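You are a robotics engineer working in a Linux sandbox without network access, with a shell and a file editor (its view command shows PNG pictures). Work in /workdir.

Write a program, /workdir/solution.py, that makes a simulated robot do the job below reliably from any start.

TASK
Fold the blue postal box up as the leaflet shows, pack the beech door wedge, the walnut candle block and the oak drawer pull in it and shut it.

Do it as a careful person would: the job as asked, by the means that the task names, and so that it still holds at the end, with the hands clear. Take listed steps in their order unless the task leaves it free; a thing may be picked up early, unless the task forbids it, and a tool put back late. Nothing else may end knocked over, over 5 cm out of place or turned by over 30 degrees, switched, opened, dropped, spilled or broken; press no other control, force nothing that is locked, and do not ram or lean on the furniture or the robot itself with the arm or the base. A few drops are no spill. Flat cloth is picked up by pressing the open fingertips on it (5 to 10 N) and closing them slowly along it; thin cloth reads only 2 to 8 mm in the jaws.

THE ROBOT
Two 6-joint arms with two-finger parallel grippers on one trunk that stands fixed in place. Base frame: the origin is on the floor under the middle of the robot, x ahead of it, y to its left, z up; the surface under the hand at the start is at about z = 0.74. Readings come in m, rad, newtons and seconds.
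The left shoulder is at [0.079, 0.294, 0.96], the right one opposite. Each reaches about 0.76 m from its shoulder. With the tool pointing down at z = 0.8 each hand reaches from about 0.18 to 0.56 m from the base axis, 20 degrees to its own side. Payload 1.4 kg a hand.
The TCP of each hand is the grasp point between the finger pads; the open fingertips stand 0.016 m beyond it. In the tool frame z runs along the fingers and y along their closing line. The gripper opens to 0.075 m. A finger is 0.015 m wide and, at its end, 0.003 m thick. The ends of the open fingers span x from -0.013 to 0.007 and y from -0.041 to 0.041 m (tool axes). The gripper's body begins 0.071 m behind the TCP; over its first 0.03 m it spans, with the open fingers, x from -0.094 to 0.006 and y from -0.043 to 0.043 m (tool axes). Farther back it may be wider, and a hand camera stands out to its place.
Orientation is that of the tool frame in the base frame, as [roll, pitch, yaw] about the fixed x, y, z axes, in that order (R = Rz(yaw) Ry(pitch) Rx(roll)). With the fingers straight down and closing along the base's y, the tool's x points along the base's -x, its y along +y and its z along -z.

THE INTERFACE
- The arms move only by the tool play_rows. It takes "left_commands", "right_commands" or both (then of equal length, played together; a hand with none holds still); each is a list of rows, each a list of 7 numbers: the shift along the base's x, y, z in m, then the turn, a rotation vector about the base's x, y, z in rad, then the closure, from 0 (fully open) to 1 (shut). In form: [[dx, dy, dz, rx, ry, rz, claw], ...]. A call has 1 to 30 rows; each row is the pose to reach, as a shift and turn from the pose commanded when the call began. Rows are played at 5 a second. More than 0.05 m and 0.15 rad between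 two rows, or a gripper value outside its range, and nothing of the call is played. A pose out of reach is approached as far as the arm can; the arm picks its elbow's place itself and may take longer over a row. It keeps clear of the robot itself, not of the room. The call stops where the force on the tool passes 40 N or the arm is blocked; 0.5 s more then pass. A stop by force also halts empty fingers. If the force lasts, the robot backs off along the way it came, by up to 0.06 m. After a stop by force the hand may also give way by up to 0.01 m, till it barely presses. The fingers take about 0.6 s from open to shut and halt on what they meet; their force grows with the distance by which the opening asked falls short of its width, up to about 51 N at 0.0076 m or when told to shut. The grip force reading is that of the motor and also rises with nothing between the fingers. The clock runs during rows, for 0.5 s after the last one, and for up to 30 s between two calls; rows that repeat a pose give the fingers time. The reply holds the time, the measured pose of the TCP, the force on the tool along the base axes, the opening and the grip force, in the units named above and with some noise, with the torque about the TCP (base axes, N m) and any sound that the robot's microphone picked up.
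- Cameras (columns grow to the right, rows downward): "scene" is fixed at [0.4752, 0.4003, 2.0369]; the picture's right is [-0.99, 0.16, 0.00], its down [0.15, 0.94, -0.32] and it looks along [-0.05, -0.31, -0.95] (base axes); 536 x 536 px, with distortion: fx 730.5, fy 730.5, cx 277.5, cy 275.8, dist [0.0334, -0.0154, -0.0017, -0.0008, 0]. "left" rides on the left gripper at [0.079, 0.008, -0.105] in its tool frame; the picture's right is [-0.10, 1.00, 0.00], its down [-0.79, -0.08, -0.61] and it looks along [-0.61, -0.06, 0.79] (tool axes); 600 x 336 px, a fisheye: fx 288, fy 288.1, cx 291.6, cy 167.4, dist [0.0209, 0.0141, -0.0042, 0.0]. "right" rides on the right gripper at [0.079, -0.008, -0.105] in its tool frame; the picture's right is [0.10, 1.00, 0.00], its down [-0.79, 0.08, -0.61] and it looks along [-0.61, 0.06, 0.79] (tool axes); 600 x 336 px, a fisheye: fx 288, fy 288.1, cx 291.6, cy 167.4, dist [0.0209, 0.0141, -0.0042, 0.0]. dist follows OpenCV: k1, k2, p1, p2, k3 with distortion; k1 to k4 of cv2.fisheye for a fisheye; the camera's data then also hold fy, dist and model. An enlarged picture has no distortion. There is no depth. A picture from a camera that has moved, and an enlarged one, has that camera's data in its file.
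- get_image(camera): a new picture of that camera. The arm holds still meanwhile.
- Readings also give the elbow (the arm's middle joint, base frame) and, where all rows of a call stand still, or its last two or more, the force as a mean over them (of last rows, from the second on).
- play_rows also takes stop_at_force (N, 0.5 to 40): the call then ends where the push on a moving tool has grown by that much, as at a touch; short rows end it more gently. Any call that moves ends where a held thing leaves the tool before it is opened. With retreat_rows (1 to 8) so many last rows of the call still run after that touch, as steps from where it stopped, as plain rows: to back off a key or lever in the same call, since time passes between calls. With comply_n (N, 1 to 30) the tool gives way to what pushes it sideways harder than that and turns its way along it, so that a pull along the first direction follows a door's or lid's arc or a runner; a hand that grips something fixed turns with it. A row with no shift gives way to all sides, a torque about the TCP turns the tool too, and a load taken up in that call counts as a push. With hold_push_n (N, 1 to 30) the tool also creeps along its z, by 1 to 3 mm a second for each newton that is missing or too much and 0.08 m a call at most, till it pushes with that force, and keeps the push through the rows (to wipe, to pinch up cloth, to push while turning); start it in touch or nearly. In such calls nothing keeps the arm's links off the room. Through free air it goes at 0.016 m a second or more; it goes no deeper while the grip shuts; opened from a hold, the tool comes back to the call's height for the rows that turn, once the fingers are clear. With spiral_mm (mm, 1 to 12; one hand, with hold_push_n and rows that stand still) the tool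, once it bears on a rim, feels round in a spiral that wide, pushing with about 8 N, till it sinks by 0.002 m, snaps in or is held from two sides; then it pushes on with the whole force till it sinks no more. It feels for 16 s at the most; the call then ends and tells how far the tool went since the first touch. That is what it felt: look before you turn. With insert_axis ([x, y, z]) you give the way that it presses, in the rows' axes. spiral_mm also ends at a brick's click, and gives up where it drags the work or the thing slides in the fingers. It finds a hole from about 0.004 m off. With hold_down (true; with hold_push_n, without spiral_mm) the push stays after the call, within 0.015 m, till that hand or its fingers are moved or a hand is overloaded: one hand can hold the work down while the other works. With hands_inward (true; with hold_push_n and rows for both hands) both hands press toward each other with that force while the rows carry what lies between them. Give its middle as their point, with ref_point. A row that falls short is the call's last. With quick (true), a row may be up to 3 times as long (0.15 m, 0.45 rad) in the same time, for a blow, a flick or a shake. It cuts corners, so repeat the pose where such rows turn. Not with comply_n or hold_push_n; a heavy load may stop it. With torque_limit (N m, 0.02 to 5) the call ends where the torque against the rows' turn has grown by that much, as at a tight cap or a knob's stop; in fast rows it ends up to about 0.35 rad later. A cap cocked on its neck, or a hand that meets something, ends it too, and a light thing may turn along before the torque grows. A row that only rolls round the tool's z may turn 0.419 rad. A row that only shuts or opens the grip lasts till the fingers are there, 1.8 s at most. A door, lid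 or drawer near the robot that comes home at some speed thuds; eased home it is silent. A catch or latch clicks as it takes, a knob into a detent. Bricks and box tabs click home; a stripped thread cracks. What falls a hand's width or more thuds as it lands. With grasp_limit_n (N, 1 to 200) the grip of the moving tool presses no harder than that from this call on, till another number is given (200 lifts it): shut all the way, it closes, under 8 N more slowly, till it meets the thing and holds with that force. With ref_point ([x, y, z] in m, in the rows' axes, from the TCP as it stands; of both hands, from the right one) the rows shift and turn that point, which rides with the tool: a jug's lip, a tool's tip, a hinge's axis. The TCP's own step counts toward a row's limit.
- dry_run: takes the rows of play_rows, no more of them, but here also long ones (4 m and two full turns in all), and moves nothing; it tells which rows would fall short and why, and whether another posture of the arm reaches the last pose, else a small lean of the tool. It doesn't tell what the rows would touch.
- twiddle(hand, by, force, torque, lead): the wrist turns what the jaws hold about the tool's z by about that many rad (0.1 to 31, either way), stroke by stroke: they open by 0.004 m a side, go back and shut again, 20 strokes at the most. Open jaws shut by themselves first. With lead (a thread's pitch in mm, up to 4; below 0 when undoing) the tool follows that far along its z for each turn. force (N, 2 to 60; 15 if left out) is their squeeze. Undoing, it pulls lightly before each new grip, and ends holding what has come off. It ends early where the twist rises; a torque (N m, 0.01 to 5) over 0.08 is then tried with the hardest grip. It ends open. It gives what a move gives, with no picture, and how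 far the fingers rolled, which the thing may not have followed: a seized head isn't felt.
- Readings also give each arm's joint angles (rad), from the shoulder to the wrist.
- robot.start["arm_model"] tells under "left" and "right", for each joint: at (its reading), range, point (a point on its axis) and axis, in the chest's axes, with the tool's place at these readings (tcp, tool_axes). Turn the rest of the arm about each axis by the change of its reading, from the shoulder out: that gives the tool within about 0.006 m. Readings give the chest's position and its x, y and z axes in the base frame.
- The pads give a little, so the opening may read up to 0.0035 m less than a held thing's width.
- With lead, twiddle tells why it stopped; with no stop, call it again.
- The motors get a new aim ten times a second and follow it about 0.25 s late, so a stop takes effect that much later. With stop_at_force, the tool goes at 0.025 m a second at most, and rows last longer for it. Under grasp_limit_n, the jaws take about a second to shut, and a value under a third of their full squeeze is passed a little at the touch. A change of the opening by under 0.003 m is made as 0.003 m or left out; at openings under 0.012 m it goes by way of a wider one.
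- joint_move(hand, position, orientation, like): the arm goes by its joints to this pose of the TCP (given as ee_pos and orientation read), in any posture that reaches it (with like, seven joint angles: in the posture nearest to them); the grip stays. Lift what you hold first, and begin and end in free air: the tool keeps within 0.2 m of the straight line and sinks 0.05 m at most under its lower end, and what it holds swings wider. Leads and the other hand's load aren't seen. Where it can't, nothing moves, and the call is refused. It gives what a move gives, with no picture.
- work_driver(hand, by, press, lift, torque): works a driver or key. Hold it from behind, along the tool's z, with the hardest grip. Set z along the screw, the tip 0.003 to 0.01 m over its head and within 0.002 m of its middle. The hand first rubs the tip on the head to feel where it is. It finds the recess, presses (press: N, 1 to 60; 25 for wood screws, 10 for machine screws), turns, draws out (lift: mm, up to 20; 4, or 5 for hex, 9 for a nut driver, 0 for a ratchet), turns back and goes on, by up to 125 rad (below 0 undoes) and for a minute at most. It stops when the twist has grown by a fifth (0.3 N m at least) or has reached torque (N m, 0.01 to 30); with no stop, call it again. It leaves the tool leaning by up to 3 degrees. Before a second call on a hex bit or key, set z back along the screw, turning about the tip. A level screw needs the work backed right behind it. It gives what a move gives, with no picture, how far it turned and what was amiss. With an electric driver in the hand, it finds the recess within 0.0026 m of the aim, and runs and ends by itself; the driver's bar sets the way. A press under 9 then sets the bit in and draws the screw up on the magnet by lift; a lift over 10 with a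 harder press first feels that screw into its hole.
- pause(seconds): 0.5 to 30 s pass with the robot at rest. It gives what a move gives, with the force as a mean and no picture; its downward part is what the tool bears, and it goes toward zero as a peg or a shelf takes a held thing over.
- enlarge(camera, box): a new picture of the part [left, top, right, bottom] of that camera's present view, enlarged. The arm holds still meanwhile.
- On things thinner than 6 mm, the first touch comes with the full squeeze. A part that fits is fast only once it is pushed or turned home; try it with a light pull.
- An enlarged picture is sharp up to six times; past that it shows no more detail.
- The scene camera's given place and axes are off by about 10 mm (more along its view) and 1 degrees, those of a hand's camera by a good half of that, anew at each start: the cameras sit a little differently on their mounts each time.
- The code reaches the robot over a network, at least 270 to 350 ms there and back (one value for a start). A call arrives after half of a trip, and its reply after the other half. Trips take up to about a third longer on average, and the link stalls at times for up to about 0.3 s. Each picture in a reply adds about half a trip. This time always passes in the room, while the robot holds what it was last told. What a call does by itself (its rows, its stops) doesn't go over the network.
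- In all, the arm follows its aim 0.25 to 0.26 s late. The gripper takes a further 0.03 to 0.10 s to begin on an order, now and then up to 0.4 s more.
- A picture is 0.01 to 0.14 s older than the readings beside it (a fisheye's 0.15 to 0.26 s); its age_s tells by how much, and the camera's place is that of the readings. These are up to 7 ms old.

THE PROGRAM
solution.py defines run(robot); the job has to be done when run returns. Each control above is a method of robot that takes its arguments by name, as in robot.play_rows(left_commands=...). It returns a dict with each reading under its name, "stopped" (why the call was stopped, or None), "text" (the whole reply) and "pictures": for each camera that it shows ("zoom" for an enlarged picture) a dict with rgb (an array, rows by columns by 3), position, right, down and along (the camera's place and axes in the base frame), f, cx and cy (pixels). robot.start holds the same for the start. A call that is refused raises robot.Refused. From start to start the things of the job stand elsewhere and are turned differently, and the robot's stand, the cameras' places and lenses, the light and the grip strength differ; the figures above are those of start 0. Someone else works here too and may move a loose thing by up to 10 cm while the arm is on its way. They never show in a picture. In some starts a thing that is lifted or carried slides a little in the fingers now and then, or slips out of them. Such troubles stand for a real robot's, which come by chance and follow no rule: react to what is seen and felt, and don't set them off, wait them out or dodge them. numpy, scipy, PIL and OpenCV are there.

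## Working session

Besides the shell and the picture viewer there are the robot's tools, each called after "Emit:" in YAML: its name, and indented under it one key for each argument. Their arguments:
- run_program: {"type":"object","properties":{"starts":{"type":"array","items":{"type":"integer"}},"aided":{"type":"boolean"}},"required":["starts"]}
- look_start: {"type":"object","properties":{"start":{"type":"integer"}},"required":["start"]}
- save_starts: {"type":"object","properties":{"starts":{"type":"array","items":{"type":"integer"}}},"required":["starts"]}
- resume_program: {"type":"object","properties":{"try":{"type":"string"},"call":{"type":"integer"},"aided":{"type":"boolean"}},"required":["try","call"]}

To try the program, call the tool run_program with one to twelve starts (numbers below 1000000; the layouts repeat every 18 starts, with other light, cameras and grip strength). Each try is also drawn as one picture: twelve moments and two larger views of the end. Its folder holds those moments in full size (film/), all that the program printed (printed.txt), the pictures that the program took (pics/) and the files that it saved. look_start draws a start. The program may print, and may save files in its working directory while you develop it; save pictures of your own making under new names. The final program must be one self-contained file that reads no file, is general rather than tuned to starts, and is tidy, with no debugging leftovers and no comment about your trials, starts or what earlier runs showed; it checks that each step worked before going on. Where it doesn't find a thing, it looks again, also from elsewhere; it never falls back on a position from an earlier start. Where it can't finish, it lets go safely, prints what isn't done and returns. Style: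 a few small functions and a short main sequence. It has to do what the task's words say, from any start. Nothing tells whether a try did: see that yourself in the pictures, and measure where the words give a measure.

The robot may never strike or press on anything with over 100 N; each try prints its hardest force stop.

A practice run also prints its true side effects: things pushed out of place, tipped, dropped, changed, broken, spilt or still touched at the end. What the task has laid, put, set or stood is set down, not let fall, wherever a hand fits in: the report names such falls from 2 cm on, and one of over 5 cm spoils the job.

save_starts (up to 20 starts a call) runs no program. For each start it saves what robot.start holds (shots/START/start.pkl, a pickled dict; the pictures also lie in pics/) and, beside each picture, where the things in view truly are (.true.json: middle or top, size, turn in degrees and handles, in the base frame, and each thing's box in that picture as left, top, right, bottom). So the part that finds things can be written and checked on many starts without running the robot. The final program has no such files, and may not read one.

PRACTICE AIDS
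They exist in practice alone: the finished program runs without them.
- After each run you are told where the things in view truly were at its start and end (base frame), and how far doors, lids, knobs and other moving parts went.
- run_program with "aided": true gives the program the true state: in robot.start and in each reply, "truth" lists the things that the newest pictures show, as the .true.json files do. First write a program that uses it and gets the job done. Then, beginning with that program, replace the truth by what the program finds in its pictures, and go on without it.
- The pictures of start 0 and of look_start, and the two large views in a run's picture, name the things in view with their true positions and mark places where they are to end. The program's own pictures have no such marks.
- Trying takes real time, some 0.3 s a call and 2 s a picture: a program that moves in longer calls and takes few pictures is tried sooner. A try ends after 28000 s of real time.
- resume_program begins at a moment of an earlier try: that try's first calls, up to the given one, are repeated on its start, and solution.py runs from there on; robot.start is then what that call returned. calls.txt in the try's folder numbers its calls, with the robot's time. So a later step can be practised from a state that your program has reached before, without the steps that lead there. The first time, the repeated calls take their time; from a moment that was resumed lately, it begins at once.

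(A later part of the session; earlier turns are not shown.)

```bash
cd /workdir && cat src/f_move.py src/g_shape.py
```

```text
# ---------------------------------------------------------------- moving

def between(A, B, fractions):
    s = np.asarray(fractions)[:, None]
    return pose(turn(s * turn_of(B[:3, :3] @ A[:3, :3].T)) @ A[:3, :3], A[:3, 3] + s * (B[:3, 3] - A[:3, 3]))


def timed(poses, speed):
    """Poses a row apart along a way through the given ones (a repeat lasts a row), and their places among those."""
    lengths = [max(np.linalg.norm(B[:3, 3] - A[:3, 3]) / speed, np.linalg.norm(turn_of(B[:3, :3] @ A[:3, :3].T))
                   / min(0.55, 8 * speed), 0.2 * np.allclose(A, B), 1e-6) for A, B in zip(poses, poses[1:])]
    marks = np.r_[0, np.cumsum(lengths)]
    steps = np.r_[np.ones(int(np.ceil(marks[-1] * 5 - 0.4))), 0.4]
    times = np.cumsum(steps) / steps.sum() * marks[-1]
    places = np.interp(times, marks, np.arange(len(poses)))
    legs = np.minimum(places.astype(int), len(lengths) - 1)
    return np.array([between(poses[k], poses[k + 1], [s - k])[0] for k, s in zip(legs, places)]), places


def resampled(values, places):
    return np.array([np.interp(places, np.arange(len(values)), column) for column in np.transpose(values)]).T


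class Hands:
    """Both arms, moved in true coordinates."""

    def __init__(self, robot):
        self.robot = robot
        self.arms = self.left, self.right = Arm(robot.start, "left"), Arm(robot.start, "right")
        self.clicks, self.astray = 0, set()

    def take(self, reply):
        for arm in self.arms:
            arm.take(reply)
        self.clicks += str(reply.get("heard", "")).count("click")
        return reply

    def play(self, paths, claws=None, pushes=None, **options):
        """Plays joint paths, a row for each entry, for one arm or both."""
        count = max(len(path) for path in paths.values())
        plans = {}
        for arm, path in paths.items():
            index = np.minimum(np.arange(count), len(path) - 1)
            path = np.asarray(path)[index]
            push = np.broadcast_to((pushes or {}).get(arm, 0.0), (index[-1] + 1, 6))[index]
            aims = np.clip(arm.aims(path) + arm.strain(path, push), *(arm.range + [.004, -.004]).T)
            arm.goal, arm.push = path[-1], push[-1]
            plans[arm] = np.c_[aims, np.broadcast_to((claws or {}).get(arm, arm.claw), index[-1] + 1)[index].clip(0, 1)]
        return self.send(plans, **options)

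    def send(self, plans, **options):
        plans = spaced(plans)
        for first in range(0, len(next(iter(plans.values()))), 30):
            part = {arm: plan[first:first + 30] for arm, plan in plans.items()}
            rows = {arm.side + "_commands": arm.rows(plan[:, :6], plan[:, 6]) for arm, plan in part.items()}
            reply = self.take(self.robot.play_rows(**rows, **options))
            for arm, plan in part.items():
                arm.aim, arm.claw = plan[-1, :6], plan[-1, 6]
            if reply["stopped"] or "out of reach" in reply["text"]:
                self.astray = set(self.arms)
            if reply["stopped"]:
                for arm in self.arms:
                    arm.rest()
                break
        return reply

    def line(self, arm, poses, speed=0.12, width=None, push=np.zeros(3), rest=1, hold=0, **options):
        """Takes the fingertips along straight lines through poses, with an opening and a push at each.

        With hold, the other hand presses down that hard, and against the push."""
        steps, places = timed([arm.tip(arm.goal), *poses], speed)
        path, margin = arm.solve(steps)
        if margin[-1] < -0.02:
            raise Failed("a hand can't reach")
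        claw = arm.claw if width is None else 1 - np.asarray(width) / JAW
        extras = np.c_[np.broadcast_to(claw, len(poses)), np.broadcast_to(wrench(push), (len(poses), 6))]
        extras = resampled(np.vstack([np.r_[arm.claw, arm.push], extras]), places)
        index = np.minimum(np.arange(len(path) + rest), len(path) - 1)
        paths, pushes = {arm: path[index]}, {arm: extras[index, 1:]}
        if hold:
            other = self.other(arm)
            paths[other], pushes[other] = other.goal + 0 * paths[arm], wrench(pushes[arm][:, :3] * [-0.6, -0.6, 0] - hold * Z)
        return self.play(paths, {arm: extras[index, 0]}, pushes, **options)

    def swing(self, ways, widths=None):
        """Takes arms through free air by their joints, together, through the given joint angles."""
        ways = {arm: np.vstack([arm.goal, way]) for arm, way in ways.items()}
        fine = np.linspace(0, len(next(iter(ways.values()))) - 1, 121)
        seconds = 1e-6
        for arm, way in ways.items():
            T = arm.read(resampled(way, fine))
            seconds = np.maximum(seconds, np.maximum(
                np.linalg.norm(np.diff(T[:, :3, 3], axis=0), axis=1) / 0.2,
                np.linalg.norm(turn_of(T[1:, :3, :3] @ np.swapaxes(T[:-1, :3, :3], 1, 2)), axis=1) / 0.65))
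        steps = np.r_[0.6, np.ones(int(seconds.sum() * 5)), 0.5, 0.2, 0]
        places = np.interp(np.cumsum(steps) / steps.sum() * seconds.sum(), np.r_[0, np.cumsum(seconds)], fine)
        self.play({arm: resampled(way, places) for arm, way in ways.items()},
                  {arm: 1 - width / JAW for arm, width in (widths or {}).items()})
        for arm in ways:
            self.restate(arm)

    def restate(self, arm):
        """After a stop, tells a hand in free air its aim outright, as the rows only count on from the last one."""
        if arm in self.astray:
            T = arm.read(arm.aim) @ pose(p=-TIP * Z)
            self.take(self.robot.joint_move(hand=arm.side, position=T[:3, 3].tolist(), like=np.insert(arm.aim, 2, 0).tolist(),
                                            orientation=Rotation.from_matrix(T[:3, :3]).as_euler("xyz").tolist()))
            self.astray.remove(arm)

    def other(self, arm):
        return self.left if arm is self.right else self.right

    def settle(self, arm, T, within=0.001, tries=3):
        """Corrects the hand's place in free air till it is within so much of the pose."""
        for _ in range(tries):
            if np.linalg.norm(arm.tip()[:3, 3] - T[:3, 3]) < within:
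                break
            self.send({arm: np.tile(np.r_[arm.nudged(arm.solve(T)[0]), arm.claw], (2, 1))})

    def wait(self, seconds):
        self.take(self.robot.pause(seconds=seconds))

    def picture(self, arm):
        return self.robot.get_image(camera=arm.side)["pictures"][arm.side]


def spaced(plans):
    """Puts rows in between wherever a step would be too long for the robot."""
    plans = {arm: np.vstack([np.r_[arm.aim, arm.claw], plan]) for arm, plan in plans.items()}
    need = 0
    for arm, plan in plans.items():
        T = arm.read(plan[:, :6]) @ pose(p=-TIP * Z)
        need = np.maximum.reduce([need + 0 * plan[1:, 0], np.linalg.norm(np.diff(T[:, :3, 3], axis=0), axis=1) / 0.047,
                                  np.linalg.norm(turn_of(T[1:, :3, :3] @ np.swapaxes(T[:-1, :3, :3], 1, 2)), axis=1) / 0.144])
    at = np.concatenate([k + np.arange(1, n + 1) / n for k, n in enumerate(need.astype(int) + 1)])
    return {arm: resampled(plan, at) for arm, plan in plans.items()}


# ---------------------------------------------------------------- clearances

def beads(a, b, r0, r1, n):
    return np.linspace([*a, r0], [*b, r1], n) / 1e3


# Balls (x, y, z, radius) in the fingertips' frame that fill one finger and the rest of a hand.
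FINGER = np.vstack([beads((3.5, 1, -2), (2, 4, -28), 2, 4.5, 3), beads((-3.5, 1, -2), (-22, 4, -28), 2, 4.5, 3),
                    beads((0, 7, -42), (-29, 7, -42), 7.5, 7, 2), beads((-4, 10, -57), (-46, 10, -57), 11, 10, 3),
                    beads((-5, 12, -74), (-85, 12, -76), 12, 11, 4)])
HAND = np.vstack([beads((-7, y, -95), (-79, y, -95), 17, 17, 4) for y in (-28, 0, 28)]
                 + [beads((-44, 0, -124), (-44, 0, -194), 31, 31, 3), beads((-82, 0, -117), (-82, 0, -117), 18, 18, 1),
                    beads((5, 0, -133), (55, 0, -133), 12, 12, 3), beads((85, 0, -130), (85, 0, -130), 21, 21, 1)])
EXTREMES = [3, 11, 14, 19]       # the balls of a hand that stand out farthest
TIPS = 12                        # so many of an arm's balls, the first ones, are meant to touch things
CHEST = (np.eye(4), np.array([-0.16, -0.46, 0.835]), np.array([0.16, 0.46, 0.893]))


def arm_balls(arm, q, width):
    """Middles and radii of the balls that fill an arm, but for its shoulder."""
    q = q + arm.error[0]
    shoulder, elbow, fore, wrist = np.moveaxis(arm.skeleton(q)[0][..., None, :], -3, 0)
    across = heading(arm.sign * q[..., :1] + np.pi / 2)
    up, out = np.cross(unit(fore - elbow), across), np.cross(unit(wrist - fore), across)
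    s = np.linspace(0, 1, 6)[:, None]
    links = np.concatenate([shoulder + (elbow - shoulder) * s[3:], elbow + (fore - elbow) * s + 0.058 * (1 - s) * up,
                            (fore + wrist) / 2, wrist + 0.052 * out], -2)
    sides = np.tile([1, -1], len(FINGER))[:, None]
    hand = np.vstack([np.repeat(FINGER, 2, 0) * np.c_[sides ** 2, sides, sides ** 2, sides ** 2], HAND, arm.load])
    spread = np.multiply.outer(width, np.vstack([sides * Y / 2, np.zeros((len(hand) - len(sides), 3))]))
    middles = np.concatenate([apply(arm.read(q), hand[:, :3] + spread), links], -2)
    radii = np.r_[hand[:, 3], np.array([35, 40, 45, 42, 38, 35, 33, 33, 36, 34, 37]) / 1e3]
    return np.float32(apply(arm.footing(arm.error), middles)), np.float32(radii)


def gaps(balls, blocks):
    """How far each ball stays from the nearest of some blocks (pose, low corner, high corner)."""
    middles, radii = balls
    nearest = np.ones(middles.shape[:-1])
    for T, low, high in blocks:
        beyond = np.abs((middles - apply(T, (low + high) / 2)) @ T[:3, :3]) - (high - low) / 2
        nearest = np.minimum(nearest, np.sqrt((np.maximum(beyond, 0) ** 2).sum(-1)))
    return nearest - radii


def ball_gap(a, b):
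    """How far two sets of balls stay apart."""
    square = (a[0] ** 2).sum(-1)[..., :, None] + (b[0] ** 2).sum(-1)[..., None, :] - 2 * a[0] @ np.swapaxes(b[0], -1, -2)
    return ((np.sqrt(np.abs(square)) - b[1]).min(-1) - a[1]).min(-1)


def over_table(balls):
    return balls[0][..., 2] - balls[1] - TABLE
```

```bash
cd /workdir && cat src/h_plan.py src/j_job.py
```

```text
# ---------------------------------------------------------------- planning

Stroke = namedtuple("Stroke", "poses widths pushes speed")      # of the fingertips, in the box's frame
Work = namedtuple("Work", "strokes holds press cost how")       # the other hand may press at one of the holds
Plan = namedtuple("Plan", "room arm work hold")                 # hold: the other hand's pose in the box's frame
AMPLE = 0.02                                                    # more room than this is no better
HOLD, HOVER = 15.0, 0.06                                        # the holding hand's push, and its height before
HOLD_TURNS = np.array([(yaw, toward, lean) for yaw in rad(np.arange(0, 360, 24)) for lean in rad([12, 30, 45])
                       for toward in rad(np.arange(0, 360, 30 if lean > 0.3 else 90))])


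def stroke(frame, R, points, widths, pushes=(0, 0, 0), speed=0.08, side=np.zeros(3)):
    """The pad of the finger on that side (with none, the middle) goes through points of a frame."""
    points = np.atleast_2d(points)
    widths = np.broadcast_to(widths, len(points))
    aside = R[..., 1] * np.sign(R[..., 1] @ side)[..., None] * widths[:, None] / 2
    return Stroke(frame @ pose(R, points - aside), widths, wrench(pushes, frame[:3, :3]) + np.zeros((len(points), 6)), speed)


def corner_drop(R):
    """How far the fingertips' lowest corner lies under their middle."""
    return 0.006 * np.abs(R[..., 2, 0])


def elbow_room(arm, T, width, push, things, panels):
    """The balls of an arm at some poses and at its aims for them, and the room that it has, in m or tens of rad."""
    q, margin = arm.solve(T)
    aim = q + arm.strain(q, push)
    balls, aimed = arm_balls(arm, q, width), arm_balls(arm, aim, width)
    margin = np.minimum.reduce([margin, arm.margin(aim), 2.25 - q[..., 2]])
    card = np.minimum(gaps(balls, panels), over_table(balls))[..., TIPS:].min(-1)
    give = np.linalg.norm(aimed[0][..., 0, :] - balls[0][..., 0, :], axis=-1)
    room = np.minimum.reduce([(margin - 0.03) / 10, card + 0.004, gaps(balls, things).min(-1) - 0.008,
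                              gaps(aimed, [CHEST]).min(-1) - 0.008, (0.135 - give) / 2])
    return q, np.stack([balls[0], aimed[0]]), balls[1], room


def presses(points):
    """All the poses in which shut fingers may press on some points."""
    R = leaning(*HOLD_TURNS.T)
    return pose(R, np.array(points)[:, None] + corner_drop(R)[:, None] * Z).reshape(-1, 4, 4)


def best_hold(arm, box, work, things, panels, swept):
    """The best of a work's holds, clear of the balls that the other arm sweeps."""
    down, press = box.T @ work.holds, work.press
    cost = 0.006 * (1 + down[:, 2, 2]) + np.linspace(0, 0.002, len(down))
    able = arm.solve(down)[1] > 0.1
    best = -1, None
    if not able.any():
        return best
    down, cost = down[able], cost[able]
    _, middles, radii, room = elbow_room(arm, np.stack([down, backed(down, HOVER)]), 0, [[box.T[:3, :3] @ press], [0 * Z]], things, panels)
    room = np.minimum(room.min(0), AMPLE) - cost
    for batch in np.array_split(np.argsort(-room), len(room) // 40 + 1):
        if room[batch[0]] <= best[0] + 0.001:
            break
        apart = np.minimum(ball_gap((middles[:, 0, batch], radii), swept).min(0),
                           ball_gap((middles[0, 1, batch], radii), [part[:len(radii)] for part in swept]))
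        score = np.minimum(room[batch], apart - 0.01 - cost[batch])
        if score.max() > best[0]:
            best = score.max(), inv(box.T) @ down[batch[score.argmax()]]
    return best


def joined(works):
    """The poses, openings and pushes of each work, as arrays."""
    return [np.array([np.concatenate([s[k] for s in work.strokes]) for work in works]) for k in range(3)]


def hopes(arms, places, works):
    """For each place of the box, the most room that the joints and the robot's chest leave to any of the works."""
    poses, widths, pushes = joined(works)
    best = np.full(len(places), -1.0)
    for arm in arms:
        T = places[:, None, None] @ poses
        q, margin = arm.solve(T)
        room = (np.minimum(margin, 2.25 - q[..., 2]) - 0.03) / 10
        room = np.minimum(room, gaps((apply(T, HAND[EXTREMES, :3]), HAND[EXTREMES, 3]), [CHEST]).min(-1) - 0.008)
        best = np.maximum(best, (np.minimum(room.min(-1), AMPLE) - [work.cost for work in works]).max(-1))
    return best


def choose(arms, box, things, works, moving=(), states=()):
    """The arm and the way of working that leave the most room, with a hold for the other hand if one is asked for.

    The panels named moving pass through the given states of the box."""
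    standing = box.blocks([name for name in PANELS if name not in moving])
    passing = standing + [block for state in states for block in state.blocks(moving)]
    poses, widths, pushes = joined(works)
    options = []
    for arm in arms:
        q, middles, radii, room = elbow_room(arm, box.T @ poses, widths, wrench(pushes, box.T[:3, :3]), things, standing)
        room = np.minimum(room.min(1), AMPLE) - [work.cost for work in works] - (np.abs(np.diff(q, axis=1)).max((1, 2)) > 2)
        options += [(room[k], arm, work, middles[:, k], radii) for k, work in enumerate(works)]
    best = Plan(-1, None, None, None)
    for room, arm, work, middles, radii in sorted(options, key=lambda option: -option[0])[:12]:
        if room <= max(best.room + 0.002, -0.015):
            break
        hold = None
        if work.holds is not None:
            other = arms[1 - arms.index(arm)]
            held, hold = best_hold(other, box, work, things, passing, outstanding(middles, radii))
            room = min(room, held - work.cost)
        if room > best.room:
            best = Plan(room, arm, work, hold)
    return best


def outstanding(middles, radii, count=7):
    """The balls of a few of an arm's postures, the first one first, that stand for all of them."""
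    middles = middles.reshape(-1, len(radii), 3)
    picked = [0]
    for _ in range(count - 1):
        picked.append(np.abs(middles[:, None] - middles[picked]).max((2, 3)).min(1).argmax())
    return middles[picked].reshape(-1, 3), np.tile(radii, count)


def standby(arm):
    """Joint angles with the hand out of the way, on its own side."""
    return arm.solve(pose(upright(np.pi + 0.7 * np.sign(arm.foot[1])), [0.25, np.sign(arm.foot[1]) * 0.48, 0.98]))[0]


def route(arms, goals, widths, things, panels):
    """Joint angles for both arms to pass through on the way to their goals, clear of all things and of each other."""
    ends = np.array([[arm.goal for arm in arms], [goals.get(arm, arm.goal) for arm in arms]])
    free = np.array([arm in goals for arm in arms])[:, None]
    away = np.array([standby(arm) for arm in arms])
    rng = np.random.default_rng(0)
    best = np.inf, None
    for spread in (0, 0.1, 0.2, 0.3, 0.4, 0.4, 0.6, 0.6):
        count = 60 if spread else 1
        share = np.sort(rng.uniform(-0.3, 1.3, (count, 2, 2, 1)), 1).clip(0, 1) if spread else np.reshape([.3, .6], (1, 2, 1, 1))
        vias = ends[0] + share * (ends[1] - ends[0])
        vias += free * spread * (rng.uniform(0, 2, (count, 1, 2, 1)) ** 2 / 2 * (away - vias)
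                                 + rng.normal(size=(count, 1, 2, 6)) * 0.6 - np.array([0, 1, 1, -2, 0, 0]) / 3)
        ways = np.concatenate([np.broadcast_to(ends[:1], (count, 1, 2, 6)), vias, np.broadcast_to(ends[1:], (count, 1, 2, 6))], 1)
        q = np.concatenate([np.linspace(ways[:, k], ways[:, k + 1], 9, axis=1) for k in range(3)], 1)
        balls = [arm_balls(arm, q[:, :, k], max(arm.width, widths.get(arm, 0))) for k, arm in enumerate(arms)]
        rooms = [ball_gap(*balls) - 0.01]
        for k, arm in enumerate(arms):
            rooms += [gaps(balls[k], things).min(-1) - 0.01, np.minimum(gaps(balls[k], panels), over_table(balls[k])).min(-1),
                      arm.margin(q[:, :, k]) / 5]
        rooms = np.array(rooms)
        lack = (np.minimum(np.minimum(rooms[..., :1], rooms[..., -1:]) - 0.003, 0.015) - rooms).max((0, 2)).clip(0)
        cost = 1000 * lack + (np.abs(np.diff(ways, axis=1)) * [2, 2, 1, 1, 1, 1]).max((2, 3)).sum(1)
        if cost.min() < best[0]:
            best = cost.min(), ways[cost.argmin()], lack[cost.argmin()]
        if best[2] < 0.001:
            break
    log("route", spread, best[0], best[2])
    if best[2] > 0.012:
        raise Failed("no free way for the arms")
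    return {arm: best[1][1:, k] for k, arm in enumerate(arms) if arm in goals}


# ---------------------------------------------------------------- the bench

HOME = np.array([0.4, 0.0])      # where the middle of the blank is best worked on


def hull(points):
    return cv2.convexHull(np.float32(points[:, :2]))[:, 0].astype(float)


def grown(block, by):
    return block[0], block[1] - by, block[2] + by


class Bench:
    """The hands, and what is known of the things before them."""

    def __init__(self, robot):
        self.hands = Hands(robot)
        self.scene = np.eye(4)           # takes the scene camera's given pose to its true one
        self.box, self.leaflet, self.items = Box(flat_pose(*TABLE_MIDDLE)), [], {}
        self.table, self.mirrors = None, [1, -1]
        self.margin = 0.03               # round all things, for as long as the arms' errors aren't known
        self.rng = np.random.default_rng(0)

    def things(self):
        return [CHEST] + [grown(block, self.margin) for block in [*self.leaflet, *self.items.values()]]

    def on_table(self, points):
        """How far points lie inside the part of the table that is known to be there."""
        inward = unit(np.roll(self.table, -1, 0) - self.table)[:, ::-1] * [-1, 1]
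        return (points[..., :2] @ inward.T - (self.table * inward).sum(1)).min(-1)

    # Seeing

    def scene_view(self, points=None, doubt=(0.003, 0.001)):
        """The scene camera's view, enlarged round some points if they are given."""
        picture = self.hands.robot.start["pictures"]["scene"]
        size = np.array(picture["rgb"].shape[1::-1])
        if points is None:
            picture = self.hands.picture("scene")
        else:
            pixels = project(picture, self.scene @ camera_pose(picture), points)
            half = np.clip(np.ptp(pixels, axis=0).max() / 2 + 12, 45, size.min() / 2)
            middle = np.clip((pixels.min(0) + pixels.max(0)) / 2, half, size - half)
            picture = self.hands.enlarged(np.r_[middle - half, middle + half])
        return View(picture, self.scene @ camera_pose(picture), doubt)

    def hand_view(self, arm, doubt=(0.002, 0.005)):
        return View(self.hands.picture(arm.side), arm.camera(), doubt)

    def look(self, arm=None, unsure=None):
        """Finds the box's place and angles anew, above all as a working hand sees them; unsure gives ranges of angles."""
        views = [self.scene_view(self.box.corners() @ self.box.T[:3, :3].T + self.box.T[:3, 3])]
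        views += [self.hand_view(arm, (0.0007, 0.003))] if arm else []
        box, share = track(views, self.box, unsure or {})
        if share < 0.45:
            views += [self.hand_view(other) for other in self.hands.arms if other is not arm] + [self.scene_view()]
            rough = find_box(views, self.box, place_of(self.box.T), [0.15, 0.15, rad(48)])
            box, share = max([track(views, guess, unsure or {}) for guess in (self.box, rough) if guess], key=lambda found: found[1])
        if share < 0.25:
            raise Failed("the box isn't to be seen")
        moved = np.abs(apply(inv(self.box.T) @ box.T, self.box.corners()) - self.box.corners()).max()
        self.box = box
        return moved

    def put_item(self, name, T):
        self.items[name] = T, SIZES[name] * np.array([-0.5, -0.5, 0]), SIZES[name] * np.array([0.5, 0.5, 1])

    def spot(self, name, view):
        """Looks for an item on the table, and closely at what seems to be it."""
        T = spot_item(view, name)
        if T is not None:
            close = self.scene_view(apply(T, 2 * item_corners(name))) if view.picture.get("model") != "fisheye" else view
            T, (match,) = fit_item([close], name, place_of(T), [0.018, 0.018, np.pi])
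            log("spot", name, place_of(T), match)
            if match > 0.35:
                self.put_item(name, T)
                return True
        return False

    # Moving

    def travel(self, poses, widths=None):
        """Takes hands through free air to poses, or to joint angles."""
        goals = {arm: arm.solve(T)[0] if np.ndim(T) == 2 else T for arm, T in poses.items()}
        ways = route(self.hands.arms, goals, widths or {}, self.things(), self.box.blocks(), self.rng)
        self.hands.swing(ways, widths)

    def stand_by(self):
        self.travel({arm: standby(arm) for arm in self.hands.arms})

    def plan_at(self, T, works, moving=(), states=()):
        """The best plan with the box standing at T."""
        holds = [None if w.holds is None else w.holds[self.on_table(apply(T, w.holds[:, :3, 3])) > 0.01] for w in works]
        works = [w._replace(holds=points) for w, points in zip(works, holds)]
        return choose(self.hands.arms, Box(T, self.box.angles), self.things(), works, moving, [Box(T, s.angles) for s in states])

    def places(self):
        """Where the box can slide to in a straight line, and what speaks against each place."""
        here = place_of(self.box.T)
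        spots = np.r_[HOME, here[2]] + grid([0.14, 0.27, rad(60)], [0.02, 0.03, rad(12)])
        spots = spots[self.on_table(apply(flat_pose(*spots.T), self.box.corners(["floor"]))).min(-1) > 0]
        corners = self.box.corners()
        rim = np.vstack([corners, (corners + np.roll(corners, 1, 0)) / 2])
        way = flat_pose(*np.linspace(here + 0 * spots, spots, 7).T)
        clear = gaps((apply(way, rim), 0), [*self.leaflet, *self.items.values()]).min(-1)
        spots = spots[(clear >= np.minimum(clear[:, :1], [0] + [0.015] * 5 + [0.025]) - 0.001).all(1)]
        T = flat_pose(*spots.T)
        astray = np.linalg.norm(apply(T, [0.04 * Y])[:, 0, :2] - HOME, axis=1) + 0.2 * np.abs(T[:, 0, 1])
        return T, 0.025 * np.linalg.norm((spots - here) * [1, 1, 0.2], axis=1) + 0.025 * (astray - astray.min(initial=1))

    def plan(self, works, moving=(), states=(), enough=0.006):
        """The best of some ways of working, if need be after the box is slid to a better place."""
        works = [work._replace(cost=work.cost + self.rng.uniform(0, 0.001)) for work in works]
        for _ in range(3):
            plan = self.plan_at(self.box.T, works, moving, states)
            log("plan", moving[:1], plan.room, describe(plan))
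            if plan.room >= enough:
                break
            places, costs = self.places()
            best, enough = (min(plan.room + 0.003, enough) - 0.02 * (plan.room < 0), None), min(enough, 0.001)
            hope = np.minimum(hopes(self.hands.arms, places, works), 0.014) - costs
            for k in np.argsort(-hope)[:50]:
                if hope[k] < best[0] + 0.002:
                    break
                room = self.plan_at(places[k], works, moving, states).room
                if room > plan.room + 0.002 and min(room, 0.014) - costs[k] > best[0]:
                    best = min(room, 0.014) - costs[k], places[k]
            if best[1] is None:
                break
            slide(self, best[1])
        else:
            plan = self.plan_at(self.box.T, works, moving, states)
        if plan.room < -0.006:
            raise Failed("the hands have no room")
        return plan

    def begin(self, plan, gap=0):
        """Brings the working hand to its start, and has the other one press the card down or keep away."""
        arm, other, first = plan.arm, self.hands.other(plan.arm), plan.work.strokes[0]
        aside = standby(other) if plan.hold is None else backed(self.box.T @ plan.hold, HOVER)
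        self.travel({arm: self.box.T @ first.poses[0], other: aside}, {arm: first.widths[0], other: gap})
        if self.look(arm) > 0.025:
            raise Failed("the box has been moved")
        if plan.hold is not None:
            down = self.box.T @ plan.hold
            self.hands.line(other, [raised(backed(down, 0.004), 0.005), down, down, down], 0.06, push=np.outer([0, -1, -5, -10], Z))

    def do(self, arm, s, **options):
        """Makes a stroke."""
        return self.hands.line(arm, self.box.T @ s.poses, s.speed, s.widths, wrench(s.pushes, self.box.T[:3, :3]), **options)

    def place(self, arm, name, side=0):
        """Where a hand's fingertips are in the frame of a crease: their middle, or the inner (-1) or outer (1) one."""
        T = inv(self.box.T @ self.box.crease(name)) @ arm.tip()
        return T[:3, 3] + side * T[:3, 1] * np.sign(T[0, 1]) * arm.width / 2 - corner_drop(T[:3, :3]) * Z

    def end(self, plan):
        if plan.hold is not None:
            self.hands.withdraw(self.hands.other(plan.arm), HOVER)


# ---------------------------------------------------------------- finding everything

def survey(bench):
    """Moves the arms out of the scene camera's way, and finds the blank, the leaflet and the items."""
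    view = bench.scene_view()
    bench.leaflet = [block for block in [find_leaflet(view)] if block]
    bench.stand_by()
    view = bench.scene_view()
    bench.leaflet = [block for block in [find_leaflet(view)] if block] or bench.leaflet
    blank = find_box([view], Box(np.eye(4))) or find_box([bench.hand_view(arm) for arm in bench.hands.arms], Box(np.eye(4)))
    if blank is None or not bench.leaflet:
        raise Failed("the blank or the leaflet isn't to be seen")
    bench.box = blank
    for name in SIZES:
        bench.spot(name, view)
    feet = apply(bench.leaflet[0][0] @ inv(LEAFLET_FACE), [[x, y, 0] for x in (-0.21, 0.21) for y in (0, 0.15)])
    bench.table = hull(np.vstack([apply(blank.T, blank.corners()), feet, *(apply(T, [low, high]) for T, low, high in bench.items.values())]))


def viewpoints(bench, arm):
    """Joint angles from which a hand's camera sees much of the blank, each as unlike those before as can be."""
    middle = (HOME + bench.box.T[:2, 3]) / 2
    places = np.r_[middle, TABLE + 0.11] + bench.rng.uniform(-1, 1, (2500, 3)) * [0.12, 0.2, 0.035]
    T = pose(leaning(*(bench.rng.uniform(0, 1, (2500, 3)) * [2 * np.pi, 2 * np.pi, 0.75]).T), places)
    q, middles, radii, room = elbow_room(arm, T, JAW, 0 * Z, bench.things(), [])
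    other = bench.hands.other(arm)
    room = np.minimum(room, ball_gap((middles[0], radii), arm_balls(other, standby(other), JAW)) - 0.08)
    rim = apply(inv(T @ arm.mount) @ bench.box.T, EDGES[EDGES[:, 6] > 0, :3][::4])
    x, y = np.moveaxis(project(bench.hands.robot.start["pictures"][arm.side], np.eye(4), rim), -1, 0)
    seen = (np.abs(x - 300) < 270) & (y > 20) & (y < np.where(np.abs(x - 300) < 150, 150, 310)) & (rim[..., 2] > 0)
    sight = (seen / np.linalg.norm(rim, axis=-1).clip(0.25)).sum(1) * (room > 0.012)
    q = q[np.argsort(-sight)[:max((sight > 0.5 * sight.max()).sum(), 20)]]
    picked = [0]
    for _ in range(9):
        picked.append((np.abs(q[:, None] - q[picked]) * [2, 2, 2, 1, 1.5, 0.7]).sum(-1).min(1).argmax())
    return [*sorted(q[picked[:7]], key=lambda angles: angles[5]), *q[picked[7:]]]


def calibrate(bench):
    """Measures the errors of the arms and the cameras on views of the flat blank."""
    survey(bench)
    sights, ends, blank = {}, {}, bench.box
    for arm in bench.hands.arms:
        other, sights[arm], pictures = bench.hands.other(arm), [], []
        for q in viewpoints(bench, arm):
            bench.travel({arm: q} if pictures else {arm: q, other: standby(other)}, {arm: JAW})
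            view = bench.hand_view(arm, (0.02, 0.08))
            pictures.append(view.picture)
            if sight := sight_blank(view, blank):
                sights[arm].append((arm.q, arm.way, inv(blank.T) @ sight[0], sight[1]))
            if len(sights[arm]) == 7:
                break
        if len(sights[arm]) < 5:
            raise Failed("a hand's camera doesn't find the blank")
        ends[arm] = pictures[0], fingertip_pixels(arm, pictures)
    bench.stand_by()
    view = bench.scene_view(apply(blank.T, blank.corners()), (0.01, 0.02))
    sight = sight_blank(view, blank)
    T, misfit = fit_arms(sights, ends, place_of(blank.T))
    if sight is None or misfit > 1.5:
        raise Failed("the views of the blank don't agree")
    bench.scene, bench.margin = T @ inv(blank.T) @ sight[0] @ inv(view.T) @ bench.scene, 0
    survey(bench)
    bench.look()
```

```bash
cd /workdir && cat src/i_ops.py
```

```text
# ---------------------------------------------------------------- folding a panel up from the table

CREASE = {"side": 0.25, "fron": 0.28, "wing": 0.23, "flap": 0.25}     # N m that break each kind of crease


def arc(radius, angles, along=0.0):
    angles = np.atleast_1d(angles)
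    return np.c_[radius * np.cos(angles), along + 0 * angles, radius * np.sin(angles)]


class Pad:
    """The pad of the outer finger at a panel's edge; places and forces are in the frame of the panel's crease."""
    width = 0.04

    def __init__(self, name, R, along):
        self.name, self.R, self.along = name, R, along
        self.r = 0.1068 if name == "front" else depth(name)
        self.force = CREASE[name[:4]] / self.r
        self.press = max(2.6 * self.force, 8)
        self.low = (corner_drop(R) - CARD / 2) * Z

    def stroke(self, box, points, pushes=(0, 0, 0), speed=0.06):
        return stroke(box.crease(self.name), self.R, points, self.width, pushes, speed, X)

    def place(self, box, arm):
        T = inv(box.T @ box.crease(self.name)) @ arm.tip()
        return T[:3, 3] + T[:3, 1] * np.sign(T[0, 1]) * self.width / 2

    def beside(self, height):
        return np.array([self.r + 0.007, self.along, height]) + self.low

    def lifting(self, box):
        """Lands beside the flat panel, presses on its edge and takes it up by friction."""
        edge, up = np.array([self.r, self.along, 0]) + self.low, rad([2, 10, 25, 45])
        inward = self.press * np.array([1, 1, 0.7, 0.5] if self.name == "front" else [1, 1, 0.9, 0.7])
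        lead = up * (0.9 if self.name == "front" else 0.7)
        return [self.stroke(box, [self.beside(h) for h in (0.015, 0.004, 0, 0)], np.outer([0, 0, -3, -4], Z), 0.05),
                self.stroke(box, [edge] * 3, [[-4, 0, -3], [-7, 0, -3], [-self.press, 0, -2]], 0.02),
                self.stroke(box, arc(self.r - 0.003, up, self.along) + self.low,
                            arc(-inward, lead) + arc(self.force * np.array([0.3, 0.8, 1, 1]), lead + np.pi / 2), 0.04)]

    def entering(self, box):
        """Gets under the raised edge."""
        edge = np.array([self.r, self.along, 0.001]) + self.low
        return [self.stroke(box, [self.beside(h) for h in (0.03, 0.003, 0.001)]),
                self.stroke(box, [edge] * 2, [[-2, 0, 0], [-self.force - 1, 0, 0]], 0.03)]

    def behind(self, angles):
        """Where the pad's end is with the panel at these angles."""
        angles = np.atleast_1d(angles)
        high = np.interp(angles, rad([60, 90]), [0, 1])[:, None]
        sink = np.outer(np.interp(angles, rad([0, 10, 60]), [0, 0.006, 0.009]), Z)
        return (arc(self.r - 0.009 * high[:, 0], angles, self.along) + arc(CARD / 2, angles - np.pi / 2)
                - (1 - high) * sink + corner_drop(self.R) * Z)

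    def pushes(self, angles):
        angles = np.atleast_1d(angles)
        inward = np.interp(angles, rad([10, 30, 55, 75]), [1.3, 1, 0.4, 0])
        onward = np.interp(angles, rad([35, 80, 125, 150]), [1.1, 0.7, 0.7, 1.2])
        return self.force * (arc(-inward, angles) + arc(onward, angles + np.pi / 2))

    def bending(self, box, angles, offset=0):
        return self.stroke(box, self.behind(angles) + offset, self.pushes(angles))

    def leaving(self, box, angle):
        back = self.behind(np.linspace(angle - rad(10), 0.5 * angle - rad(10), 5))
        return self.stroke(box, [*back, back[-1] * [1, 1, 0] + (self.r + 0.025) * Z], speed=0.08)


def pad_works(box, name, until):
    frame = box.crease(name)
    places = {"side": (0, 0.045, -0.045), "wing": np.array([0.225, 0.205, 0.245]) * frame[1, 1],
              "flap": (0, 0.035, -0.035), "fron": (0, 0.018, -0.018)}[name[:4]]
    works = []
    for along in places:
        holds = presses(apply(frame, [[-back, along + aside, CARD / 2] for back in (0.085, 0.11) for aside in (0, 0.018, -0.018)]))
        for yaw in (np.pi / 2, -np.pi / 2):
            for pitch in (0, 15, -15, 30, -30):
                pad = Pad(name, leaning(yaw, 0, rad(5)) @ about(1, rad(pitch)), along)
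                strokes = [pad.stroke(box, pad.beside(0.05)), pad.lifting(box)[2],
                           pad.bending(box, np.linspace(rad(60), until, 4)), pad.leaving(box, until)]
                works.append(Work(strokes, holds, 0.6 * pad.press * frame[:3, 0] - 20 * Z, abs(pitch) / 8e3, pad))
    return works


def fold_up(bench, name, until, dwell=0.5):
    """Lifts a panel and bends it so far over that it stays up."""
    states = [bench.box.folded({name: angle}) for angle in np.linspace(rad(45), until, 4)]
    plan = bench.plan(pad_works(bench.box, name, until), family(name), states)
    arm, pad = plan.arm, plan.work.how
    bench.begin(plan)
    bench.look(arm)
    for _ in range(4):
        if bench.box.angles[name] > rad(5):
            break
        for s in pad.lifting(bench.box):
            bench.do(arm, s, hold=20)
        bench.do(arm, pad.stroke(bench.box, pad.beside(0.04)), hold=10)
        bench.box.angles[name] = rad(10)
        bench.look(arm)
    else:
        raise Failed("the " + name + " doesn't come up")
    for s in pad.entering(bench.box):
        bench.do(arm, s, hold=HOLD)
    offset, angle = np.zeros(3), bench.box.angles[name]
    for _ in range(14):
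        goal = min(angle + rad(20 if angle < 0.9 else 45), until)
        angles = np.linspace(angle, goal, 4)[1:] if goal - angle > 0.4 else goal
        bench.do(arm, pad.bending(bench.box, angles, offset), hold=HOLD)
        place = pad.place(bench.box, arm)
        offset += 0.5 * (pad.behind(goal)[0] - place) * [1, 0, 1]
        angle = max(np.arctan2(place[2] - corner_drop(pad.R), place[0]) + CARD / 2 / pad.r, angle + rad(5) * (angle < 1))
        log("   angle", np.degrees(angle), "offset", offset * 1e3)
        if angle > until - rad(2):
            break
    bench.hands.wait(dwell); log(tr())
    bench.do(arm, pad.leaving(bench.box, angle), hold=10)
    bench.box.angles[name] = sprung(angle)
    bench.look(arm)
    bench.end(plan)


# ---------------------------------------------------------------- the ears

def ear_stroke(box, name, angles, width, flip, lean, height=0.032, speed=0.07):
    """The jaws stand astride an ear and turn with it about its crease."""
    wall = "side" + name[-1]
    frame = box.folded({wall: np.pi / 2}).crease(name)
    out = arc(1, angles) @ frame[:3, :3].T
    yaw = azimuth(out * flip)
    R = upright(yaw) @ about(1, -(heading(yaw) @ lean))
    points = frame[:3, 3] * [1, 1, 0] + (0.039 + 0.005 * flip) * out + np.multiply.outer(height + 0 * yaw, Z)
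    return Stroke(pose(R, points), width + 0 * yaw, wrench(0 * points), speed)


def ear_works(box, name, until):
    side, end = (1 if name[-1] == "+" else -1), (1 if name[0] == "b" else -1)
    holds = presses([[u, v, CARD] for u, v in ((-0.03 * side, -0.04 * end), (0, -0.11 * end), (0.05, -0.17), (-0.05, -0.17),
                                               (0.06, 0.18), (-0.06, 0.18), (0.06, 0.27), (-0.06, 0.27))])
    start, works = box.angles[name], []
    for last in (until, rad(125), rad(95)):
        for flip in (1, -1):
            for lean in (0 * X, 0.3 * X, -0.3 * X, 0.3 * Y, -0.3 * Y):
                how = flip, lean
                strokes = [ear_stroke(box, name, start, 0.03, *how, 0.075), ear_stroke(box, name, start, 0.03, *how),
                           ear_stroke(box, name, np.linspace(start, last, 7), 0.004, *how),
                           ear_stroke(box, name, sprung(last), 0.02, *how, 0.075)]
                if last > start * 1.75 + 0.3:
                    works.append(Work(strokes, holds, -10 * Z, 0.012 * (last < until) + 0.004 * (until - last) + 0.005 * np.linalg.norm(lean), (last, how)))
    return works


def sprung(angle):
    """Where a crease comes to rest that was bent so far."""
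    return 0.57 * (angle - rad(12))


def fold_ear(bench, name, until, dwell=4):
    wall = "side" + name[-1]
    plan = bench.plan(ear_works(bench.box, name, until), [name], [bench.box.folded({name: a}) for a in rad([45, 90, 135])])
    arm, (last, how) = plan.arm, plan.work.how
    bench.begin(plan)
    bench.look(arm)
    box, start = bench.box, bench.box.angles[name]
    bench.do(arm, ear_stroke(box, name, [start] * 2, 0.03, *how, np.array([0.05, 0.032])))
    bench.do(arm, ear_stroke(box, name, [start] * 4, 0.0035, *how))
    for part in np.array_split(np.linspace(start, last, 12), 3):
        bench.do(arm, ear_stroke(box, name, part, 0.0035, *how))
    bench.hands.wait(dwell)
    bench.do(arm, ear_stroke(box, name, np.linspace(last, sprung(last), 6), np.linspace(0.008, 0.016, 6), *how))
    bench.do(arm, ear_stroke(box, name, sprung(last), 0.02, *how, 0.075))
    bench.box.angles[name] = sprung(last)
    bench.look(arm)
    bench.end(plan)


# ---------------------------------------------------------------- the front wall

class Roller:
    """The inner finger, which raises the front wall and rolls its top over the ears; the outer one backs the wall."""

    def __init__(self, R):
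        self.R = R

    def stroke(self, box, points, widths=0.045, pushes=(0, 0, 0), speed=0.06):
        return stroke(box.crease("front"), self.R, points + corner_drop(self.R) * Z, widths, pushes, speed, -X)

    def place(self, box, arm):
        T = inv(box.T @ box.crease("front")) @ arm.tip()
        return T[:3, 3] - T[:3, 1] * np.sign(T[0, 1]) * arm.width / 2 - corner_drop(self.R) * Z

    def raising(self, box, angles):
        return self.stroke(box, arc(0.107, angles) + [0.006, 0, -0.018], pushes=arc(1.5, angles + np.pi / 2))

    def on_top(self, bends):
        """Where the finger is with the inner wall turned so far from upright."""
        bends = np.atleast_1d(bends)
        back = np.outer(np.interp(bends, rad([60, 120]), [0.003, 0]), X)
        return 0.0508 * Z + arc(0.0069, np.pi / 2 + bends / 2) + arc(0.031, np.pi / 2 + bends) + arc(CARD / 2, bends) + back

    def rolling(self, box, bends, offset=0):
        bends = np.atleast_1d(bends)
        points = self.on_top(bends)
        pushes = arc(-np.interp(bends, rad([30, 70]), [7, 5]), bends) - np.outer(np.interp(bends, rad([0, 50]), [3, 0]), Z)
        pushes[:, 0] = np.minimum(pushes[:, 0], 0)
        widths = np.interp(bends, rad([95, 115]), [0.012, 0.002]) - points[:, 0]
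        return self.stroke(box, points + offset, np.where(bends < rad(80), 0.05, widths), pushes)

    def middle(self, box, arm):
        return apply(inv(box.T @ box.crease("front")), arm.tip()[:3, 3]) - corner_drop(self.R) * Z

    def centred(self, box, points, widths, pushes=(0, 0, 0), speed=0.06):
        return stroke(box.crease("front"), self.R, points + corner_drop(self.R) * Z, widths, pushes, speed)

    def pinching(self, box):
        """Squeezes the inner wall upright and lets go slowly, so that its tabs drop into their slots."""
        high, low = np.array([-0.0035, 0, 0.02]), np.array([-0.0035, 0, 0.008])
        return [self.centred(box, [high] * 3, 0.004), self.centred(box, [high, low, low], 0.008, -8 * Z, 0.03),
                self.centred(box, [low] * 2, 0.0115), self.centred(box, [low] * 2, 0.015)]


def roll_works(box):
    holds = presses([[u, v, CARD] for v in (0.05, 0.11, 0.18, 0.26) for u in (0, 0.02, -0.02)])
    works = []
    for yaw in (np.pi / 2, -np.pi / 2):
        for pitch in (0, 15, -15, 30, -30):
            roller = Roller(upright(yaw) @ about(1, rad(pitch)))
            first = arc(0.107, box.angles["front"]) + [0.02, 0, 0.02]
            strokes = [roller.stroke(box, first), roller.raising(box, rad([45, 90])), roller.rolling(box, rad([10, 60, 100, 175]))]
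            works.append(Work(strokes, holds, np.array([0, -4.2, -HOLD]), abs(pitch) / 8e3, roller))
    return works


def roll_front(bench):
    states = [bench.box.folded({"front": a, "rim": b, "inner": b}) for a, b in rad([[45, 0], [90, 0], [90, 25], [90, 50]])]
    plan = bench.plan(roll_works(bench.box), family("front"), states)
    arm, roller = plan.arm, plan.work.how
    bench.begin(plan)
    bench.look(arm)
    box = bench.box
    bench.do(arm, roller.stroke(box, arc(0.107, box.angles["front"]) + [0.02, 0, -0.018]), hold=HOLD)
    bench.do(arm, roller.raising(box, np.linspace(box.angles["front"], np.pi / 2, 4)), hold=HOLD)
    offset, bend = np.zeros(3), 0
    for _ in range(14):
        goal = min(bend + rad(25), rad(175))
        bench.do(arm, roller.rolling(box, goal, offset), hold=HOLD)
        place = roller.place(box, arm)
        offset += 0.5 * (roller.on_top(goal)[0] - place) * [1, 0, 1]
        bends = rad(np.arange(0, 181))
        bend = bends[np.linalg.norm(roller.on_top(bends) - place * [1, 0, 1], axis=1).argmin()]
        log("   bend", np.degrees(bend), "place", place * 1e3, "offset", offset * 1e3)
        if bend > rad(150):
            break
    for s in roller.pinching(box):
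        bench.do(arm, s, hold=10)
    wall = roller.middle(box, arm)
    bench.do(arm, roller.centred(box, [wall, wall + 0.065 * Z], 0.018), hold=10)
    bench.look(arm)
    bench.hands.clicks = 0
    top = wall * [1, 1, 0] + [-0.002, 0, 0.054]
    bench.do(arm, roller.centred(box, [top + 0.012 * Z] * 3 + [top], 0, np.outer([0, 0, 0, -2], Z)), hold=10)
    for press in (16, 24, 30):
        bench.do(arm, roller.centred(box, [top] * 2, 0, -press * Z), hold=10)
        if bench.hands.clicks >= 2:
            break
    bench.do(arm, roller.centred(box, [top, top + 0.03 * Z], 0), hold=10)
    bench.look(arm)
    bench.end(plan)


# ---------------------------------------------------------------- moving the box

def wall_grips(box):
    """Ways to take the box by a wall that stands: poses of the fingertips in its frame."""
    grips = []
    for name in ("side+", "side-"):
        if box.angles[name] > rad(60):
            frame = box.crease(name)
            for along in (0, 0.04, -0.04):
                for yaw in (np.pi / 2, -np.pi / 2):
                    grips += [frame @ pose(upright(yaw) @ about(1, rad(pitch)), [0, along, 0.03]) for pitch in (0, 25, -25)]
    return grips


def slide(bench, goal):
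    """Takes the box by a wall and slides it to another place."""
    way = inv(bench.box.T) @ between(bench.box.T, goal, np.linspace(0, 1, 7))
    works = []
    for grip in wall_grips(bench.box):
        poses = np.array([raised(grip, 0.045), *(way @ grip), raised(way[-1] @ grip, 0.045)])
        works.append(Work([Stroke(poses, np.full(9, 0.04), np.zeros((9, 6)), 0.08)], None, None, 0.002 * abs(grip[2, 0]), grip))
    plan = bench.plan(works, list(PANELS), enough=-1)
    arm, grip = plan.arm, plan.work.how
    bench.begin(plan)
    bench.hands.line(arm, [bench.box.T @ grip], 0.08)
    bench.hands.line(arm, [bench.box.T @ grip] * 4, width=0, grasp_limit_n=15)
    bench.hands.line(arm, bench.box.T @ way @ grip, 0.07)
    bench.hands.line(arm, [goal @ grip] * 3, width=0.025, grasp_limit_n=200)
    bench.hands.line(arm, [raised(goal @ grip, 0.045)], 0.08)
    bench.box.T = goal
    log("slid to", goal[:2, 3], np.degrees(azimuth(goal[:3, 0])))
    bench.look(arm)
```

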